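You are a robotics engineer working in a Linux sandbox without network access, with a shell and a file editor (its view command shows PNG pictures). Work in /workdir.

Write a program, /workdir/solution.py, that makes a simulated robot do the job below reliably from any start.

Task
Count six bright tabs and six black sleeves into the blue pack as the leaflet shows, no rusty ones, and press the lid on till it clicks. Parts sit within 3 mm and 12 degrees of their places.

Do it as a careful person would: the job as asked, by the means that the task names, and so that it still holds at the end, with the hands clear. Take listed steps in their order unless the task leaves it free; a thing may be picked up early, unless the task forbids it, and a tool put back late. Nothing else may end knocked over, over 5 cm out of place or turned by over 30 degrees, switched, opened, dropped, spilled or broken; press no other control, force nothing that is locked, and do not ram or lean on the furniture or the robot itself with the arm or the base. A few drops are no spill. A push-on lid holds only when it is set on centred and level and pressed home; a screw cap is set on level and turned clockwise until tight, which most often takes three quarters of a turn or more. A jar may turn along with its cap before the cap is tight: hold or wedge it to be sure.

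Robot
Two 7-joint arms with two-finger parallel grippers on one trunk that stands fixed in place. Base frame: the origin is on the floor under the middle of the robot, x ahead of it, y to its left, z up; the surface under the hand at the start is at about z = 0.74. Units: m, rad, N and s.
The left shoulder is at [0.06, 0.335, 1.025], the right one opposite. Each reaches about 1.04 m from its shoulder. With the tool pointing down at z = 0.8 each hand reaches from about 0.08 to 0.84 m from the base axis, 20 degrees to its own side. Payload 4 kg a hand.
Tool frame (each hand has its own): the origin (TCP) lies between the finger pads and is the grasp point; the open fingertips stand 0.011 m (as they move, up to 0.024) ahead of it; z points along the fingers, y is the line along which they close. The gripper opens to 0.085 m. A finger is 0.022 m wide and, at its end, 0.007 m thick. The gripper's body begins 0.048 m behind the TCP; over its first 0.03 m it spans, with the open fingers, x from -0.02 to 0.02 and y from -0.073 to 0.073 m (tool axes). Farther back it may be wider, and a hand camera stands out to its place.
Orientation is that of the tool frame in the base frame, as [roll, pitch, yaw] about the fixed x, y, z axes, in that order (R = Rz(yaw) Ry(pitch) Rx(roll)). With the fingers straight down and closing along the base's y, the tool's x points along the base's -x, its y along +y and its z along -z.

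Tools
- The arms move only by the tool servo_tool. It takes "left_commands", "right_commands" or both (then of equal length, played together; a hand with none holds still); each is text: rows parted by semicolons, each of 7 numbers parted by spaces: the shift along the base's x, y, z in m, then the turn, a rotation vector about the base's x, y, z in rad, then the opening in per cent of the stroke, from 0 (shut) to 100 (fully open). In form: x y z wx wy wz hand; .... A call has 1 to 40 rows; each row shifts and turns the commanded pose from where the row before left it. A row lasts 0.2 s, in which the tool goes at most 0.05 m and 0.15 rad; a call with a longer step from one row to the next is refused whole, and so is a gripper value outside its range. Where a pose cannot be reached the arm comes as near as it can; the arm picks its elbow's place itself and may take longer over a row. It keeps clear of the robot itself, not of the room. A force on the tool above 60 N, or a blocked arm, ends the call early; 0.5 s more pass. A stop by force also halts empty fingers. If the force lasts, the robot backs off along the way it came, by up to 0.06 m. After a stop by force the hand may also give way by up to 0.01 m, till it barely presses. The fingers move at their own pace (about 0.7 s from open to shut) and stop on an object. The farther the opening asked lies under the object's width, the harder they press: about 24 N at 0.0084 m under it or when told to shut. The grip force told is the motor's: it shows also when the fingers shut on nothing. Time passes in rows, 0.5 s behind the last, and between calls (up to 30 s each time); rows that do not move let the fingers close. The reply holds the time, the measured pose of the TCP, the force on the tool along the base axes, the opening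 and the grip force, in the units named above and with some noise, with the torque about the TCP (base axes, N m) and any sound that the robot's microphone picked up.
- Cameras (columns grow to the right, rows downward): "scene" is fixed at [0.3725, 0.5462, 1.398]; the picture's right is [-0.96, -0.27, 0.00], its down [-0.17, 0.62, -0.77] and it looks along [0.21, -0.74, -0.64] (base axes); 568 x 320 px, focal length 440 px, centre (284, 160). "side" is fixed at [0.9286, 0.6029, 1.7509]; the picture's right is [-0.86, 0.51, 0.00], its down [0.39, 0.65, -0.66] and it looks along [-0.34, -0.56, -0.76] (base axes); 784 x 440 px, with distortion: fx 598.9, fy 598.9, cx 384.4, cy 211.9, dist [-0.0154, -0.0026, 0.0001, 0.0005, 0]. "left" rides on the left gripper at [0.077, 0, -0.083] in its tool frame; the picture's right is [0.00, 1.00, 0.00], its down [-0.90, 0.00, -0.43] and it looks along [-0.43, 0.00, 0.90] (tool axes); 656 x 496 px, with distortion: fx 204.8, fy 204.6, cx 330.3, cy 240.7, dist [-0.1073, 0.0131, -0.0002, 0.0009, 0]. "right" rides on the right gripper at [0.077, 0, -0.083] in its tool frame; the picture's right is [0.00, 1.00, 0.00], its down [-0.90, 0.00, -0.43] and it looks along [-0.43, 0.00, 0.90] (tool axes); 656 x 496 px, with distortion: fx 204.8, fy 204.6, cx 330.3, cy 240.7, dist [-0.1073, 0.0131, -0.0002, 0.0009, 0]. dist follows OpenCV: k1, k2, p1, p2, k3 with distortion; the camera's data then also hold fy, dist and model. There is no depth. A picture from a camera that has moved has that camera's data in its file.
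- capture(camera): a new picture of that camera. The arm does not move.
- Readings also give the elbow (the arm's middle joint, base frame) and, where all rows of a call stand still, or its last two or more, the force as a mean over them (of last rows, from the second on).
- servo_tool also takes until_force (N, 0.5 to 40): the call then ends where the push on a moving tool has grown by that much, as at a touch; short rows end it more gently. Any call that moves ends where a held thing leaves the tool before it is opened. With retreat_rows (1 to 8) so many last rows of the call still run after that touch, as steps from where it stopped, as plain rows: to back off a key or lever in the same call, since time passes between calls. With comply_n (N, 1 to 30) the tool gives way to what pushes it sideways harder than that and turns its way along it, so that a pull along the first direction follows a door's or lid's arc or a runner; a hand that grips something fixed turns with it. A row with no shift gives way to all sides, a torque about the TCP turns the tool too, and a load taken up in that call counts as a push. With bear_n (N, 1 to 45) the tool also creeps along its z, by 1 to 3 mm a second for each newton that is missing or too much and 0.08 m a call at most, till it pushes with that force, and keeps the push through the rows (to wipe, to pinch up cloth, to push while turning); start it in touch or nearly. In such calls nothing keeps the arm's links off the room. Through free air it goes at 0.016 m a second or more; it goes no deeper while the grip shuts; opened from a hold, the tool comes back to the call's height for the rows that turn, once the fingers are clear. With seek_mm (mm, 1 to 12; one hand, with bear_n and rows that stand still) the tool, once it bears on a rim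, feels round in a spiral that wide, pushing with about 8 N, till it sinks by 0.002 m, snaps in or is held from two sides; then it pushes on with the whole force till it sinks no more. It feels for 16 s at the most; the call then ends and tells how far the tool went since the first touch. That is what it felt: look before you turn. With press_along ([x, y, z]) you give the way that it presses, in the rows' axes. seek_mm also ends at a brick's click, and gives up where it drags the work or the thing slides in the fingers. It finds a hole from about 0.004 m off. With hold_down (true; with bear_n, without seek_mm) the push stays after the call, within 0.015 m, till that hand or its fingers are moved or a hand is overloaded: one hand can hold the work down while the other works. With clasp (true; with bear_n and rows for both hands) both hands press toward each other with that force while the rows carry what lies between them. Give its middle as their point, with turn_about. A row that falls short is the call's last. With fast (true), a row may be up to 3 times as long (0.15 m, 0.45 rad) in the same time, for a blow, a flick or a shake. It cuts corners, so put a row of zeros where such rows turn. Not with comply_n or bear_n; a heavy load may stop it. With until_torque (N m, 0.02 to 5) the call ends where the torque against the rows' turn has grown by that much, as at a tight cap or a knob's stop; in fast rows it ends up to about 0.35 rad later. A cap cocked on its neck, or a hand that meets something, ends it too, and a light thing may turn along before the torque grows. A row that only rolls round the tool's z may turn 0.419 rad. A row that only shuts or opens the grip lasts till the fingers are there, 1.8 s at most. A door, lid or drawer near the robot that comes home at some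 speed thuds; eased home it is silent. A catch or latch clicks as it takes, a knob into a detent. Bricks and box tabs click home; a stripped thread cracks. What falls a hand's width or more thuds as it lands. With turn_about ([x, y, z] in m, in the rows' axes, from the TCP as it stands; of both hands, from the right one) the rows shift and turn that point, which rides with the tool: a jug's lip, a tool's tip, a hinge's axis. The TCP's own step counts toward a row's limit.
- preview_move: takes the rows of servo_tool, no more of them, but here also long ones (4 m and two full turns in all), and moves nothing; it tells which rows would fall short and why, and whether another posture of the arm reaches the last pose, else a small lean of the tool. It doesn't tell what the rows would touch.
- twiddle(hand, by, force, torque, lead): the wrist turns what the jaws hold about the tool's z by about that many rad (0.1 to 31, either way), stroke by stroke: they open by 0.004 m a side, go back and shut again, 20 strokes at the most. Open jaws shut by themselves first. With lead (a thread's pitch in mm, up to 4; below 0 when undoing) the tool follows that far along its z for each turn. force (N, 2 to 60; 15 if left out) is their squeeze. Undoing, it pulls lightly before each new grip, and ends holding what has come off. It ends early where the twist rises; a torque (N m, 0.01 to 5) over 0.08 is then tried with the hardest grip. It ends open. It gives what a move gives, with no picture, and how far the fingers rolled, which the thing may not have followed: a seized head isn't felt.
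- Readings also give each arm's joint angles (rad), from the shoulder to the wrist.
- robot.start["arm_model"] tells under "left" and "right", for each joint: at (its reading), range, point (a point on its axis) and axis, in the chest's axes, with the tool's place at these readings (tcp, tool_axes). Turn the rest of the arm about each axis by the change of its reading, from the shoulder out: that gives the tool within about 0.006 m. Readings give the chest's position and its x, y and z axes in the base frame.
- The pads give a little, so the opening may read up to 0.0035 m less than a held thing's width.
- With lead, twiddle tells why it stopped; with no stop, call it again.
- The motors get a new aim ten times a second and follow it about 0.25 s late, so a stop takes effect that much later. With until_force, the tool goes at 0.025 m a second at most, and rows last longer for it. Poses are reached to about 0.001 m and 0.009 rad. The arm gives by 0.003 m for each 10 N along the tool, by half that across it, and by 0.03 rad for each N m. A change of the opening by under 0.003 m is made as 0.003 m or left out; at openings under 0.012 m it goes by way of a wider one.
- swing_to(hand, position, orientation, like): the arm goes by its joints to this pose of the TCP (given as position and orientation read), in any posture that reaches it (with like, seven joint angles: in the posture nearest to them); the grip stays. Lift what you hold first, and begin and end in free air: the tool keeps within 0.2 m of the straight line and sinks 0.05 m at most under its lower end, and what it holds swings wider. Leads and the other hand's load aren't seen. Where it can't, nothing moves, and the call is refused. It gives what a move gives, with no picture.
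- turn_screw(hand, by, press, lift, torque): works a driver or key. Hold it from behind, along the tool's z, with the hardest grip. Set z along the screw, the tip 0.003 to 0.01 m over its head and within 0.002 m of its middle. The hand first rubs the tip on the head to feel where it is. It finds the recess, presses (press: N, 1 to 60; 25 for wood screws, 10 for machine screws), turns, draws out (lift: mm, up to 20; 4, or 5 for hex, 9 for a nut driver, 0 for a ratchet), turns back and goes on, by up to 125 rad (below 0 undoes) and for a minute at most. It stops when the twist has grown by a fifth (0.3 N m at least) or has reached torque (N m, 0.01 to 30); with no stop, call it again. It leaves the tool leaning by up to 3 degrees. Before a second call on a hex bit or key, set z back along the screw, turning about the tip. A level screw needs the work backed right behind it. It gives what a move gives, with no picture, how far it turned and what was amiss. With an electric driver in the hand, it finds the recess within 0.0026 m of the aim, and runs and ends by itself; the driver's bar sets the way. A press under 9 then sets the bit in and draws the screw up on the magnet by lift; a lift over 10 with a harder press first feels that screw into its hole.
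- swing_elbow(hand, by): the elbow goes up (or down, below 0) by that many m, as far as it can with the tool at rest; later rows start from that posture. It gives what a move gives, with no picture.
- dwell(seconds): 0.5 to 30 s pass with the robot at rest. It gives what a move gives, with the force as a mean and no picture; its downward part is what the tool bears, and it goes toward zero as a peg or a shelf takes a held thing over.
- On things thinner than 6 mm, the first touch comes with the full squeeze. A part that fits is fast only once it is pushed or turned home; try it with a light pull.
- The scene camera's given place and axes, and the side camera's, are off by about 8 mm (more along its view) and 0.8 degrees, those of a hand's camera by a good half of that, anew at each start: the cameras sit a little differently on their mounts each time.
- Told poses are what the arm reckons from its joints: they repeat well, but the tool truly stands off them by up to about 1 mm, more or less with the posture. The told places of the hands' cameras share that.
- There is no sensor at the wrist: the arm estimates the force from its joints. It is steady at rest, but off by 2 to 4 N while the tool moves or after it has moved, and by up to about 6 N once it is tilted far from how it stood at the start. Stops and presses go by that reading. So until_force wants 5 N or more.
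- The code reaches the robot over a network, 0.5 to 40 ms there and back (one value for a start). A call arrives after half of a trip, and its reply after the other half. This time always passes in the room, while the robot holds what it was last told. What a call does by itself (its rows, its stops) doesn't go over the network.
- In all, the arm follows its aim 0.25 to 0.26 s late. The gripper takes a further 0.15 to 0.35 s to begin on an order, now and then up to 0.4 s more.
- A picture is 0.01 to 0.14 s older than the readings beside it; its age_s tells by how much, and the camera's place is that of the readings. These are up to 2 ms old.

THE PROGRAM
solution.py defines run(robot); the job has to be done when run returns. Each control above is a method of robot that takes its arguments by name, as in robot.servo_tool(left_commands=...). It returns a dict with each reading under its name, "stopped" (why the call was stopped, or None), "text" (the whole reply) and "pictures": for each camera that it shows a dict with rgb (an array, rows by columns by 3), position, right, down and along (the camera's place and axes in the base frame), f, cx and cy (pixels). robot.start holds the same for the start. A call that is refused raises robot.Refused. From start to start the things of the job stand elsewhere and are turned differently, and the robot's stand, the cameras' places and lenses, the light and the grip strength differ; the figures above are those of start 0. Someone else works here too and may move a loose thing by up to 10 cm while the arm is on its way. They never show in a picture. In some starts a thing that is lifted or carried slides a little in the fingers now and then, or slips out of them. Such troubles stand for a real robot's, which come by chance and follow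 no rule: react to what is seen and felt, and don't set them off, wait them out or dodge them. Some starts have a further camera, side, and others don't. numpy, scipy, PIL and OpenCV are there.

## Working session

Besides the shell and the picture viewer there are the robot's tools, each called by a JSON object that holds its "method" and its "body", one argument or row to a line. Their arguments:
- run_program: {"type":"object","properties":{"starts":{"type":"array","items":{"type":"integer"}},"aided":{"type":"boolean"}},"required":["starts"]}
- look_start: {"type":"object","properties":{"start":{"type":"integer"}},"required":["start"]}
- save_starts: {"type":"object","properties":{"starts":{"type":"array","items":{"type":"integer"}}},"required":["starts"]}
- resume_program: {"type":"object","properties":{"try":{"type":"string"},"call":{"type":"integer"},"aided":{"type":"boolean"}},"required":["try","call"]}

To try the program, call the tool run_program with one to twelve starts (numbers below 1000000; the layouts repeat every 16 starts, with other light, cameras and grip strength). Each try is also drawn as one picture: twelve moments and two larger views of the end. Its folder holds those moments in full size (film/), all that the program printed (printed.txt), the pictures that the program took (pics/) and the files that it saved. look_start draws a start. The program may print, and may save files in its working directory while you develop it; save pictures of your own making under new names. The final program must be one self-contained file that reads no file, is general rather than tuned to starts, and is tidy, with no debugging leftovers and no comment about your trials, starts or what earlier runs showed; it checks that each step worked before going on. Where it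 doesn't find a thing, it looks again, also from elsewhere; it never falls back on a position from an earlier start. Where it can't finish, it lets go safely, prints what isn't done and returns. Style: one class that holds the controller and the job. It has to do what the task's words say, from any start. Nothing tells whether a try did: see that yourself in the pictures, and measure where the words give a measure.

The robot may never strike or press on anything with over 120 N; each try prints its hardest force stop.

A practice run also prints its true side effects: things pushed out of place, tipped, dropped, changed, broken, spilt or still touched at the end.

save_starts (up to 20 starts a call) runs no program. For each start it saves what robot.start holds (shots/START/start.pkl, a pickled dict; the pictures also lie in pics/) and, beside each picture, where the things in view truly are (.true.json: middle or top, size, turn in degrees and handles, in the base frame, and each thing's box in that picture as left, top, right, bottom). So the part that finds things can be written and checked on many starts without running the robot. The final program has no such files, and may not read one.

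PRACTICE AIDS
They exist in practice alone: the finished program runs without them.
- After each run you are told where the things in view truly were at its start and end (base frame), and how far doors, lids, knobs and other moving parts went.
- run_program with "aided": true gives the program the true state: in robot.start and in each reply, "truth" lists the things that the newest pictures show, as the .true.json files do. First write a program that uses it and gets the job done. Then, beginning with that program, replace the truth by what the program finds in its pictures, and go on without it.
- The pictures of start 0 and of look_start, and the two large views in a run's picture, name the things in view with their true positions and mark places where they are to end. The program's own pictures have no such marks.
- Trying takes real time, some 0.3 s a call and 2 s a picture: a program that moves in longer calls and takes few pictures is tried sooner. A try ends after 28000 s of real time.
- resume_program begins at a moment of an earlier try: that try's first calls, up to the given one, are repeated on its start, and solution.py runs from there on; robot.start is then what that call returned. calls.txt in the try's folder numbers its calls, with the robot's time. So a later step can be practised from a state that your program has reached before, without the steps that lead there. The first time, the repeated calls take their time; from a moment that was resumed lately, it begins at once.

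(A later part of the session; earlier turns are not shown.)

```bash
cd /workdir && ls -la . src dev
```

```text
.:
total 120
drwxr-xr-x  8 agent agent  4096 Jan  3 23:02 .
drwxr-xr-x 22 root  root   4096 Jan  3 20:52 ..
drwxr-xr-x  3 agent agent  4096 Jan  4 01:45 dev
drwxr-xr-x  2 agent agent  4096 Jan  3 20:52 pics
drwxr-xr-x 70 agent agent  4096 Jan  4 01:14 runs
drwxr-xr-x 18 agent agent  4096 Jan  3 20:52 shots
-rw-r--r--  1 agent agent 81254 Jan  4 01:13 solution.py
drwxr-xr-x  2 agent agent  4096 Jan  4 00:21 src
drwxr-xr-x  3 agent agent  4096 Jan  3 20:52 start0

dev:
total 302204
drwxr-xr-x 3 agent agent      4096 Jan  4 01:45 .
drwxr-xr-x 8 agent agent      4096 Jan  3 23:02 ..
-rw-r--r-- 1 agent agent    579516 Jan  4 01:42 a.png
-rw-r--r-- 1 agent agent   1432459 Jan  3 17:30 b.png
-rw-r--r-- 1 agent agent      3678 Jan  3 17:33 ba.pkl
-rw-r--r-- 1 agent agent      7174 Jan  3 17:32 ba.py
-rw-r--r-- 1 agent agent      1778 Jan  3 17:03 base.py
-rw-r--r-- 1 agent agent       267 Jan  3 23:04 build.sh
-rw-r--r-- 1 agent agent       943 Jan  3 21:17 cal_005_start0.cache
-rw-r--r-- 1 agent agent       943 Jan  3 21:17 cal_005_start11.cache
-rw-r--r-- 1 agent agent       943 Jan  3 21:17 cal_005_start9.cache
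-rw-r--r-- 1 agent agent       943 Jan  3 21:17 cal_006_start17.cache
-rw-r--r-- 1 agent agent       943 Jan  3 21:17 cal_006_start18.cache
-rw-r--r-- 1 agent agent       943 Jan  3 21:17 cal_006_start19.cache
-rw-r--r-- 1 agent agent       943 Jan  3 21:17 cal_006_start20.cache
-rw-r--r-- 1 agent agent       943 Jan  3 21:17 cal_006_start21.cache
-rw-r--r-- 1 agent agent       943 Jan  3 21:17 cal_006_start23.cache
-rw-r--r-- 1 agent agent       943 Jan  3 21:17 cal_006_start24.cache
-rw-r--r-- 1 agent agent       943 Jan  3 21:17 cal_006_start26.cache
-rw-r--r-- 1 agent agent       943 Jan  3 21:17 cal_006_start28.cache
-rw-r--r-- 1 agent agent       943 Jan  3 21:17 cal_006_start29.cache
-rw-r--r-- 1 agent agent       943 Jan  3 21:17 cal_006_start30.cache
-rw-r--r-- 1 agent agent       943 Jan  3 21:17 cal_006_start31.cache
-rw-r--r-- 1 agent agent        16 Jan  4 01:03 cap.py
-rw-r--r-- 1 agent agent      4764 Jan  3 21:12 collect.py
-rw-r--r-- 1 agent agent 229290725 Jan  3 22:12 down.cache
-rw-r--r-- 1 agent agent       408 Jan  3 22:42 ed.py
-rw-r--r-- 1 agent agent       510 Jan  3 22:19 embed.py
-rw-r--r-- 1 agent agent      1971 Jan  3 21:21 exp1.py
-rw-r--r-- 1 agent agent      1601 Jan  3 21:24 exp2.py
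-rw-r--r-- 1 agent agent      1586 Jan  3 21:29 exp3.py
-rw-r--r-- 1 agent agent      2151 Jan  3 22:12 exp4.py
-rw-r--r-- 1 agent agent      2058 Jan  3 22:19 exp5.py
-rw-r--r-- 1 agent agent      3038 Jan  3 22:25 exp6.py
-rw-r--r-- 1 agent agent       669 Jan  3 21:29 exph.py
-rw-r--r-- 1 agent agent  77507204 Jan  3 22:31 fallen.cache
-rw-r--r-- 1 agent agent     75357 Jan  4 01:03 final_018.py
-rw-r--r-- 1 agent agent       806 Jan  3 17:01 geo.py
-rw-r--r-- 1 agent agent       690 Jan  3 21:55 held.py
-rw-r--r-- 1 agent agent      2856 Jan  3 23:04 main.py
-rw-r--r-- 1 agent agent    198282 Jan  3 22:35 pack.cache
-rw-r--r-- 1 agent agent       320 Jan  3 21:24 rec.py
-rw-r--r-- 1 agent agent      2776 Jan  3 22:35 rv.py
-rw-r--r-- 1 agent agent       712 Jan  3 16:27 show.py
-rw-r--r-- 1 agent agent       166 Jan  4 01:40 show.sh
-rw-r--r-- 1 agent agent      1172 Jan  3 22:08 slips.py
drwxr-xr-x 2 agent agent      4096 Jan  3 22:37 src_v1
-rw-r--r-- 1 agent agent      1918 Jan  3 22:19 st.py
-rw-r--r-- 1 agent agent      1210 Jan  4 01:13 stop.py
-rw-r--r-- 1 agent agent       547 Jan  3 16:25 summ.py
-rw-r--r-- 1 agent agent       981 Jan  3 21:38 t10.py
-rw-r--r-- 1 agent agent       323 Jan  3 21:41 t11.py
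-rw-r--r-- 1 agent agent       603 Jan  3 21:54 t12.py
-rw-r--r-- 1 agent agent       264 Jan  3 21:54 t13.py
-rw-r--r-- 1 agent agent       464 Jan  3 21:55 t14.py
-rw-r--r-- 1 agent agent       859 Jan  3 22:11 t15.py
-rw-r--r-- 1 agent agent       393 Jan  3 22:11 t16.py
-rw-r--r-- 1 agent agent       516 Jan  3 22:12 t17.py
-rw-r--r-- 1 agent agent       615 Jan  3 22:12 t18.py
-rw-r--r-- 1 agent agent       279 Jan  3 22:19 t19.py
-rw-r--r-- 1 agent agent       822 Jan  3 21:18 t2.py
-rw-r--r-- 1 agent agent      1010 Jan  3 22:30 t20.py
-rw-r--r-- 1 agent agent      1136 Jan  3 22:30 t21.py
-rw-r--r-- 1 agent agent       709 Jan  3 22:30 t22.py
-rw-r--r-- 1 agent agent       425 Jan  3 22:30 t23.py
-rw-r--r-- 1 agent agent      2127 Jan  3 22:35 t24.py
-rw-r--r-- 1 agent agent       413 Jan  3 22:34 t25.py
-rw-r--r-- 1 agent agent      1177 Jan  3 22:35 t26.py
-rw-r--r-- 1 agent agent      1130 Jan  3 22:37 t27.py
-rw-r--r-- 1 agent agent      2139 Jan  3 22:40 t28.py
-rw-r--r-- 1 agent agent      1184 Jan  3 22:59 t29.py
-rw-r--r-- 1 agent agent      1234 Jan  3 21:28 t3.py
-rw-r--r-- 1 agent agent       618 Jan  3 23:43 t30.py
-rw-r--r-- 1 agent agent       979 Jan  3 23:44 t31.py
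-rw-r--r-- 1 agent agent       842 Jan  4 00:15 t32.py
-rw-r--r-- 1 agent agent      1182 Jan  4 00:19 t33.py
-rw-r--r-- 1 agent agent       518 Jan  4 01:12 t34.py
-rw-r--r-- 1 agent agent       571 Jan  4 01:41 t35.py
-rw-r--r-- 1 agent agent       991 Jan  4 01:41 t36.py
-rw-r--r-- 1 agent agent      1669 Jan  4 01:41 t37.py
-rw-r--r-- 1 agent agent      1262 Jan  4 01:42 t38.py
-rw-r--r-- 1 agent agent      1667 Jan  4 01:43 t39.py
-rw-r--r-- 1 agent agent      1506 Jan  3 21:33 t4.py
-rw-r--r-- 1 agent agent       879 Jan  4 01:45 t40.py
-rw-r--r-- 1 agent agent      1624 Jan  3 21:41 t5.py
-rw-r--r-- 1 agent agent      1237 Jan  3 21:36 t6.py
-rw-r--r-- 1 agent agent       731 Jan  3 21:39 t7.py
-rw-r--r-- 1 agent agent       850 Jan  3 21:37 t8.py
-rw-r--r-- 1 agent agent       692 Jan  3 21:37 t9.py
-rw-r--r-- 1 agent agent      1244 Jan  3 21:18 t_sl.py
-rw-r--r-- 1 agent agent      1979 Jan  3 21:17 tv.py
-rw-r--r-- 1 agent agent      1831 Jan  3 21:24 wrap.py

src:
total 92
drwxr-xr-x 2 agent agent  4096 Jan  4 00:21 .
drwxr-xr-x 8 agent agent  4096 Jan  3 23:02 ..
-rw-r--r-- 1 agent agent 34602 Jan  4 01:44 1_vision.py
-rw-r--r-- 1 agent agent  8237 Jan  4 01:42 2_reach.py
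-rw-r--r-- 1 agent agent 34242 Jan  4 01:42 3_job.py
```

```bash
cd /workdir && wc -l src/* && cat src/1_vision.py | head -420
```

```text
  665 src/1_vision.py
  155 src/2_reach.py
  665 src/3_job.py
 1485 total
"""Counts six bright tabs and six black sleeves into the blue pack and presses its lid on."""
from copy import deepcopy
from itertools import product
from types import SimpleNamespace

import cv2
import numpy as np
from scipy.optimize import least_squares
from scipy.spatial.transform import Rotation

# The board's frame: u runs along it to the robot's right, v away from the robot, z is the base's.
TABLE_Z, BOARD_Z, FENCE_Z, RACK_Z, DECK_Z = 0.740, 0.7487, 0.755, 0.7596, 0.7616
RACK_SEAT_Z, PACK_SEAT_Z, LID_SEAT_Z = 0.751, 0.7518, 0.753
BOARD_HALF, RACK_HALF, DECK_HALF = (0.27, 0.11), (0.0701, 0.0400), (0.07405, 0.02484)
RACKS = [(-0.185, -0.010), (0.185, -0.010)]
RACK_PLACES = [(u + du, v + dv) for u, v in RACKS
               for du, dv in [(d, -0.025) for d in (-0.054, -0.018, 0.018, 0.054)]
               + [(d, 0.025) for d in (-0.036, 0.0, 0.036)]]
PACK_V, SLOT_V, POCKET_V = -0.030, 0.0140, -0.0131
COLUMNS = [(i - 2.5) * 0.02355 for i in range(6)]
TOPS = [((0, 0), BOARD_HALF, BOARD_Z), (RACKS[0], RACK_HALF, RACK_Z), (RACKS[1], RACK_HALF, RACK_Z),
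        ((0, PACK_V), (0.0872, 0.015), FENCE_Z), ((0, PACK_V), (0.05, 0.038), FENCE_Z),
        ((0, PACK_V), (0.0775, 0.0285), LID_SEAT_Z), ((0, PACK_V), DECK_HALF, DECK_Z)]
WALL_U, LEAFLET_V = 0.455, 0.155
TAB_HALF = np.array([0.005, 0.0005, 0.013])
SLEEVE_HALF = np.array([0.005, 0.004, 0.0105])
LID_HALF = np.array([0.0775, 0.0285, 0.016])

# The arms and hands.
SIDE = {"left": 1, "right": -1}
UPPER_ARM, FOREARM, HAND_LENGTH = 0.4208, 0.3144, 0.3095
SHOULDER, MID_TWIST = np.array([0.06, 0.335, 1.0247]), 2.88
ELBOW_UP = [0.2, 0.15, 0.0, 1.86, 0.0, 1.13, 1.4]
OPEN, PAD_HALF, STILL = 0.085, 0.011, np.zeros(6)
UP, DOWN = np.array([0.0, 0.0, 1.0]), np.diag([-1.0, 1.0, -1.0, 1.0])
CORNERS = np.array(list(product((-1.0, 1.0), repeat=3)))
LID_OUTLINE = CORNERS * (0.0769, 0.0277, 0.0159)
TAB_FACE = np.array(list(product(range(-1, 2), [0], range(-3, 4)))) * 0.004


def frame(position=(0, 0, 0), turn=(0, 0, 0)):
    """A 4 x 4 pose from a position and a rotation vector."""
    pose = np.eye(4)
    pose[:3, :3] = cv2.Rodrigues(np.asarray(turn, float))[0]
    pose[:3, 3] = position
    return pose


def flat(x, y, z=0.0, yaw=0.0):
    return frame((x, y, z), (0, 0, yaw))


def raised(pose, height):
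    return frame(UP * height) @ pose


def placed(pose, position):
    return frame(position - pose[:3, 3]) @ pose


def facing(pose, direction):
    """The pose, turned end for end if its z points against a direction."""
    return pose if pose[:3, 2] @ direction >= 0 else pose @ frame(turn=(0, np.pi, 0))


def distance(pose, other):
    return np.linalg.norm(pose[:3, 3] - other[:3, 3])


def inverse(pose):
    return np.linalg.inv(pose)


def apply(pose, points):
    return np.asarray(points, float) @ pose[:3, :3].T + pose[:3, 3]


def turn_of(pose):
    return Rotation.from_matrix(pose[:3, :3]).as_rotvec()


def yaw_of(pose):
    return np.arctan2(pose[1, 0], pose[0, 0])


def wrap(angle, period=2 * np.pi):
    return (angle + period / 2) % period - period / 2


def unit(vectors):
    return vectors / np.maximum(np.linalg.norm(vectors, axis=-1, keepdims=True), 1e-12)


def within(points, centre, half, margin=0.0):
    """Which points lie over an axis-aligned rectangle."""
    return np.all(np.abs(np.asarray(points)[..., :2] - centre) < np.add(half, margin), axis=-1)


def grid(u_range, v_range, step, z=0.0):
    u, v = np.meshgrid(np.arange(*u_range, step), np.arange(*v_range, step))
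    return np.stack([u, v, np.full_like(u, z)], axis=-1)


def floor_height(points):
    """The height of the table, board, rack or pack under points given in the board's frame."""
    return np.max([np.where(within(points, centre, half), z, TABLE_Z) for centre, half, z in TOPS], axis=0)


def project(view, points):
    """The pixels at which a view shows points; far outside the picture for those out of sight."""
    local = (points - view.pose[:3, 3]) @ view.pose[:3, :3]
    depth = np.maximum(local[..., 2], 1e-4)
    x, y = local[..., 0] / depth, local[..., 1] / depth
    k1, k2, p1, p2, k3 = view.dist
    r2 = x * x + y * y
    radial = 1 + r2 * (k1 + r2 * (k2 + r2 * k3))
    bent = np.stack([x * radial + 2 * p1 * x * y + p2 * (r2 + 2 * x * x),
                     y * radial + p1 * (r2 + 2 * y * y) + 2 * p2 * x * y], axis=-1)
    return np.where((r2 < view.field)[..., None], bent * view.focal + view.centre, -1e3)


def sample(image, pixels, interpolation=cv2.INTER_LINEAR):
    """An image's values at an array of pixels; 0 outside it."""
    rows = pixels.reshape(len(pixels), -1, 2).astype(np.float32)
    return cv2.remap(image, rows, None, interpolation).reshape(pixels.shape[:-1] + image.shape[2:])


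def in_sight(view, pixels):
    return sample(view.free, pixels) > 0.99


def edge(start, end, count, dark_side):
    """Points on a straight edge, each with a neighbour along it and one on its darker side."""
    start, end = np.array(start, float), np.array(end, float)
    points = start + (np.arange(count)[:, None] + 0.5) / count * (end - start)
    return np.stack([points, points + 1e-4 * unit(end - start), points + 1e-4 * np.array(dark_side)], axis=1)


def rectangle(centre, z, half, counts, bright=1):
    """Edge points round a level rectangle that is brighter (1) or darker (-1) than its surroundings."""
    (u, v), (a, b), inset = centre, half, 0.002
    sides = []
    for s in (-1, 1):
        sides.append(edge((u - a + inset, v + s * b, z), (u + a - inset, v + s * b, z), counts[0], (0, s * bright, 0)))
        sides.append(edge((u + s * a, v - b + inset, z), (u + s * a, v + b - inset, z), counts[1], (s * bright, 0, 0)))
    return np.concatenate(sides)


RACK_EDGES = np.concatenate([rectangle(rack, RACK_Z, RACK_HALF, (30, 18)) for rack in RACKS])
PACK_EDGES = np.concatenate(
    [rectangle((0, 0), DECK_Z, DECK_HALF, (36, 14))]
    + [rectangle((u, POCKET_V), DECK_Z - 0.0006, (0.0058, 0.00504), (2, 2), -1) for u in COLUMNS]
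    + [rectangle((u, SLOT_V), DECK_Z - 0.0003, (0.006, 0.0013), (3, 0), -1) for u in COLUMNS])
BOARD_EDGES = np.concatenate([RACK_EDGES, PACK_EDGES + (0, PACK_V, 0)])


def tip_depth(gap):
    """How far the fingertips stand ahead of the TCP at an opening."""
    return np.sqrt(0.05715 ** 2 - (gap / 2 - 0.0049) ** 2) - 0.0323


def finger_edges(gap):
    """The outline of the open finger pads as the hand's camera sees it, in the tool's frame."""
    x, y, z, thick = 0.0095, gap / 2 - 0.0006, tip_depth(gap) - 0.0009, 0.0081
    return np.concatenate([part for s in (-1, 1) for part in (
        edge((x, s * (y + 0.001), z), (x, s * (y + thick - 0.001), z), 6, (0, 0, -1)),
        edge((x, s * (y + thick), z - 0.001), (x, s * (y + thick), z - 0.007), 3, (0, -s, 0)),
        edge((x - 0.002, s * y, z), (0.002 - x, s * y, z), 8, (0, s, 0)),
        edge((-x, s * y, z - 0.002), (-x, s * y, z - 0.025), 8, (0, s, 0)))])


def silhouette(view, vertices, count):
    """Weights that turn a convex body's vertices into edge points on its outline in a view."""
    pixels = project(view, vertices)
    if pixels.min() < -500:
        return np.zeros((0, 3, len(vertices)))
    hull = cv2.convexHull(pixels.astype(np.float32), returnPoints=False)[:, 0]
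    first, second = np.eye(len(vertices))[hull], np.eye(len(vertices))[np.roll(hull, -1)]
    lengths = np.linalg.norm((second - first) @ pixels, axis=1)
    along = np.interp((np.arange(count) + 0.5) / count * lengths.sum(),
                      np.r_[0, np.cumsum(lengths)], np.arange(len(hull) + 1))
    side = along.astype(int)
    step = second[side] - first[side]
    points = first[side] + (along - side)[:, None] * step
    return np.stack([points, points + 0.01 * step, 0.99 * points + 0.01 / len(vertices)], axis=1)


def edge_pixels(view, edges):
    """Where a view shows edge points: their pixels, tangents, and normals toward the darker side."""
    point, ahead, dark = np.moveaxis(project(view, edges), -2, 0)
    tangent = unit(ahead - point)
    normal = tangent[..., ::-1] * (-1, 1)
    return point, tangent, normal * np.sign(np.sum(normal * (dark - point), axis=-1, keepdims=True))


def find_edges(view, image, edges, reach):
    """The step to dark nearest each edge point within reach pixels: its pixel, normal and contrast."""
    point, tangent, normal = edge_pixels(view, edges)
    offsets = np.arange(-reach - 1.5, reach + 1.51, 0.25)
    line = point[:, None] + offsets[:, None] * normal[:, None]
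    profile = np.mean([sample(image, line + s * tangent[:, None], cv2.INTER_CUBIC) for s in (-1, 0, 1)], axis=0)
    drop, offsets = profile[:, :-6] - profile[:, 6:], offsets[4:-4]
    before, here, after = drop[:, :-2], drop[:, 1:-1], drop[:, 2:]
    peaks = np.where((here >= before) & (here >= after), np.maximum(here, 0), 0)
    best = np.arange(len(point)), np.argmax(peaks * np.exp(-0.8 * (offsets / reach) ** 2), axis=1)
    curve = np.minimum(before[best] - 2 * here[best] + after[best], -1e-6)
    offset = offsets[best[1]] + 0.125 * np.clip((before[best] - after[best]) / curve, -1, 1)
    found = point + offset[:, None] * normal
    return found, normal, np.where(in_sight(view, point) & in_sight(view, found), peaks[best], np.nan)


def fit(views, model, guess, spread, reaches=(4, 2, 1.5), outline=0, channel="grey", sharp=25.0):
    """Fits a model to the edges in some views; gives its parameters and the share of edges that agree.

    The model maps parameters to edge points or, with outline (a number of points), to the vertices of a
    dark convex body. The parameters are expected within about spread of the guess.
    """
    guess, spread = np.array(guess, float), np.array(spread, float)
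    values, agreement = guess.copy(), 0.0
    for reach in reaches:
        matches = []
        for view in views:
            shape = model(values)
            weights = silhouette(view, shape, outline) if outline else None
            edges = weights @ shape if outline else shape
            if len(edges):
                found, normal, contrast = find_edges(view, getattr(view, channel), edges, reach)
                matches.append((view, weights, found, normal, contrast))
        strength = np.concatenate([np.minimum(match[4] / sharp, 1) for match in matches] + [[]])
        seen = ~np.isnan(strength)
        if seen.sum() < 2 * len(values):
            return values, 0.0

        def misses(trial):
            body = model(trial)
            return np.concatenate([
                np.sum((project(view, weights[:, 0] @ body if outline else body[:, 0]) - found) * normal, axis=1)
                for view, weights, found, normal, _ in matches])[seen]

        miss = misses(values)
        slope = np.stack([(misses(values + 1e-3 * step) - miss) / 1e-3 for step in np.diag(spread)], axis=1)
        change = np.zeros(len(values))
        for _ in range(6):
            weight = strength[seen] ** 2 / (1 + ((miss + slope @ change) / (0.4 * reach)) ** 2) ** 2 / 0.25
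            change = -np.linalg.solve(slope.T * weight @ slope + np.eye(len(values)),
                                      slope.T @ (weight * miss) + (values - guess) / spread)
        values = values + change * spread
        agreement = np.mean(strength[seen] * (np.abs(miss + slope @ change) < 0.6 * reach))
    return values, agreement


def make_view(picture):
    """A picture with its lens, its told pose and the channels that the searches use."""
    rgb = picture["rgb"].astype(np.float32)
    pose = frame(picture["position"])
    pose[:3, :3] = Rotation.from_matrix(np.stack([picture[k] for k in ("right", "down", "along")], axis=1)).as_matrix()
    red, green, blue = np.moveaxis(cv2.GaussianBlur(rgb, (0, 0), 0.8) + 8, -1, 0)
    return SimpleNamespace(
        pose=pose, told=pose, focal=np.array([picture["f"], picture.get("fy", picture["f"])]),
        centre=np.array([picture["cx"], picture["cy"]]), dist=picture.get("dist", np.zeros(5)),
        field=0.45 * (rgb.shape[1] / picture["f"]) ** 2, free=np.pad(np.ones_like(red[6:-6, 6:-6]), 6),
        colour=cv2.GaussianBlur(picture["rgb"], (0, 0), 0.6), light=rgb.max(axis=-1),
        grey=rgb @ np.float32([0.3, 0.59, 0.11]), blueness=(blue - red) / (blue + red), redness=np.log(red / green))


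def hide_fingers(view, mount, gap):
    """Marks the part of a hand camera's picture that its own gripper covers."""
    own = SimpleNamespace(**{**vars(view), "pose": mount})
    tip = tip_depth(gap)
    for s in (-1, 1):
        for middle, half in (((0, s * (gap / 2 + 0.004), tip - 0.02), (0.011, 0.0055, 0.0205)),
                             ((0, s * (gap / 2 + 0.011), tip - 0.023), (0.010, 0.0065, 0.017))):
            hull = cv2.convexHull(project(own, CORNERS * half + middle).round().astype(np.int32))
            cv2.fillConvexPoly(view.free, hull, 0)
    view.free[int(project(own, np.array([0.02, 0, tip - 0.035]))[1]):] = 0


def spot_board(view):
    """The board's rough pose from the pattern of wood, racks and pack, and how well that matches."""
    step = 0.003
    plan = grid((-0.3, 0.301), (-0.135, 0.136), step)
    pattern = np.where(floor_height(plan) == BOARD_Z, -0.3, 0.0)
    pattern[within(plan, (0, PACK_V), DECK_HALF)] = 0.5
    area = grid((-0.75, 0.75), (-0.42, 0.42), step, (BOARD_Z + RACK_Z) / 2)
    best = -1.0, None
    for yaw in np.radians(np.arange(-126, -53, 1.5)):
        points = apply(flat(0.62, 0, 0, yaw), area)
        colour = sample(view.blueness * view.free * (view.grey > 35), project(view, points))
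        match = cv2.matchTemplate(colour, pattern.astype(np.float32), cv2.TM_CCOEFF_NORMED)
        _, score, _, (column, row) = cv2.minMaxLoc(match)
        if score > best[0]:
            best = score, flat(*points[row + len(plan) // 2, column + plan.shape[1] // 2, :2], 0, yaw)
    return best


def calibrate(views, mount, gap):
    """Finds how a hand camera truly sits, from its views of the board and of its own open fingers.

    Gives the correction of the told camera pose and the board's pose, or None if the views don't agree.
    """
    fingers = apply(inverse(mount), finger_edges(gap))
    own = [SimpleNamespace(**{**vars(view), "pose": np.eye(4)}) for view in views]
    shifts = np.array(list(product(np.arange(-0.018, 0.0181, 0.0015), repeat=3)))
    point, _, normal = edge_pixels(own[0], fingers + shifts[:, None, None])
    steady = cv2.GaussianBlur(np.mean([view.grey for view in views], axis=0), (0, 0), 1.5)
    shift = shifts[np.argmax(np.sum(sample(steady, point - 2 * normal) - sample(steady, point + 2 * normal), axis=1))]
    shift, agreement = fit(own, lambda p: fingers + p, shift, [0.005] * 3)
    tips = fingers[:, 0].mean(axis=0)

    for view in views:
        view.pose = view.told @ frame(-shift)
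    _, board = spot_board(views[0])
    for _ in range(2):
        fits = [fit([view], lambda p: apply(board @ tilted(p), BOARD_EDGES), np.zeros(6),
                    [0.01, 0.01, 0.002, 0.01, 0.01, 0.03], (10, 6, 3, 2, 1.5)) for view in views]
        sightings = [(view.told, inverse(board @ tilted(p)) @ view.pose)
                     for view, (p, share) in zip(views, fits) if share > 0.5]
        clearest, _ = max(fits, key=lambda found: found[1])
        board = board @ flat(*clearest[:2], 0, clearest[5])
    if agreement < 0.5 or len(sightings) < 3:
        return None

    def misfit(p):
        correction = frame(p[:3], p[3:6])
        terms = [(apply(inverse(correction), tips) - tips - shift) / (0.0001, 0.0001, 0.0004), p[3:6] / 0.01]
        for told, seen in sightings:
            error = inverse(told @ correction) @ board @ flat(p[6], p[7], 0, p[8]) @ seen
            terms += [(apply(error, tips * 1.5) - tips * 1.5) / 0.0004, turn_of(error) / 0.0015]
        return np.concatenate(terms)

    p = least_squares(misfit, np.r_[-shift, np.zeros(6)], x_scale=0.001, loss="soft_l1", f_scale=1.5).x
    if np.median(np.abs(misfit(p))) > 1.5:
        return None
    return frame(p[:3], p[3:6]), board @ flat(p[6], p[7], 0, p[8])


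def tilted(p):
    """A small shift and turn about a point at the height of the racks."""
    return frame(p[:3] + UP * RACK_Z, p[3:6]) @ frame(-UP * RACK_Z)


LYING = frame(turn=(0, np.pi / 2, 0)) @ flat(0, 0, 0, np.pi / 2)


def oval_tube(radius, squash):
    """The vertices of a sleeve along z; squash is the oval's ellipticity as a vector of twice its angle."""
    angles = np.linspace(0, 2 * np.pi, 24, endpoint=False)
    ring = np.stack([np.cos(angles), np.sin(angles)], axis=1)
    ring = ring @ [[radius + squash[0], squash[1]], [squash[1], radius - squash[0]]]
    return np.concatenate([np.c_[ring, np.full(len(ring), s * SLEEVE_HALF[2])] for s in (-1, 1)])


def fit_standing(views, board, middle):
    """Fits a sleeve that stands near a point, maybe in a hole; its x lies along the oval."""
    floor = -np.inf, -np.inf, floor_height(apply(inverse(board), middle) + 0.007 * CORNERS).min() - 0.001
    p, share = fit(views, lambda p: np.maximum(oval_tube(p[3], p[4:]) + p[:3], floor), np.r_[middle, 0.0045, 0, 0],
                   [0.005, 0.005, 0.0005, 0.0002, 0.0005, 0.0005], (10, 7, 5, 3, 2, 1.5), outline=40, channel="light")
    return SimpleNamespace(pose=flat(p[0], p[1], middle[2], np.arctan2(p[5], p[4]) / 2), half=SLEEVE_HALF, share=share)


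def fit_lying(views, guess, play=1e-5):
    """Fits a sleeve that lies near a pose, at any heading; with play, it may also rest higher up and slope."""
    def pose(p):
        return placed(flat(0, 0, 0, p[3]) @ guess, guess[:3, 3] + p[:3]) @ frame(turn=(p[4], 0, 0))

    fits = [fit(views, lambda p: apply(pose(p), oval_tube(0.0044, (p[5], 0))), (0, 0, 0, turn, 0, 0),
                [0.005, 0.005, play, 0.5, 70 * play, 0.0005], (7, 5, 3, 2, 2), outline=40, channel="light")
            for turn in np.arange(-2, 3) * np.pi / 5]
    p, share = max(fits, key=lambda found: found[1])
    return SimpleNamespace(pose=facing(pose(p), guess[:3, 2]), half=SLEEVE_HALF, share=share)


def upright(thing):
    return thing.pose[2, 2] > 0.98


def fit_sleeve(views, board, place):
    """The sleeve, standing or lying, that best explains the views near a place in the board's frame.

    A lying sleeve is taken to have toppled away from the board.
    """
    middle = apply(board, place)
    views = [view for view in views if in_sight(view, project(view, middle[None]))[0]]
    views = sorted(views, key=lambda view: np.linalg.norm(view.pose[:3, 3] - middle))[:4]
    floors = list(np.unique(floor_height(place + 0.007 * CORNERS)))
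    holes = [RACK_SEAT_Z] if floors[0] >= RACK_Z else []
    fits = [fit_standing(views, board, np.r_[middle[:2], z + SLEEVE_HALF[2]]) for z in floors + holes]
    outward = place[:2] - np.clip(place[:2], np.subtract(0.03, BOARD_HALF), np.subtract(BOARD_HALF, 0.03))
    lying = [board @ flat(*place[:2], z + SLEEVE_HALF[1], np.arctan2(outward[1], outward[0])) @ LYING for z in floors]
    if max(found.share for found in fits) < 0.85:
        fits += [fit_lying(views, guess) for guess in lying]
    if max(found.share for found in fits) < 0.7:
        fits += [fit_lying(views, guess, play=0.004) for guess in lying]
    return max(fits, key=lambda found: found.share)


def find_sleeves(views, board):
    """The sleeves that the views show, the clearest first."""
    plan = grid((-0.5, WALL_U - 0.01), (-0.36, 0.3), 0.0015)
    plan[..., 2] = floor_height(plan)
    points = apply(board, plan)[:, :, None] + np.outer((0.004, 0.015), UP)
    seen, dark = np.zeros(points.shape[:3]), np.zeros(points.shape[:3])
    for view in views:
        around = cv2.morphologyEx(cv2.blur(view.light, (3, 3)), cv2.MORPH_CLOSE, np.ones((41, 41), np.uint8))
        pixels = project(view, points)
        visible = in_sight(view, pixels)
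        seen += visible
        dark += visible * sample(np.float32(view.light < 0.3 * around), pixels)
    darkness = np.max(dark / np.maximum(seen, 2), axis=-1)
    mask = (darkness > 0.5) & ((plan[..., 1] < LEAFLET_V + 0.01) | (np.abs(plan[..., 0]) > 0.24))
    depth = cv2.distanceTransform(mask.astype(np.uint8), cv2.DIST_L2, 3)
    depth = cv2.GaussianBlur(depth * np.float32(darkness) ** 3, (0, 0), 1.5)
    sleeves = []
    for _ in range(20):
        peak = np.unravel_index(np.argmax(depth), depth.shape)
        if depth[peak] < 0.35:
            break
        sleeve = fit_sleeve(views, board, plan[peak])
        depth[within(plan, plan[peak][:2], (0.007, 0.007))] = 0
        if sleeve.share > 0.6 and all(distance(sleeve.pose, other.pose) > 0.011 for other in sleeves):
```

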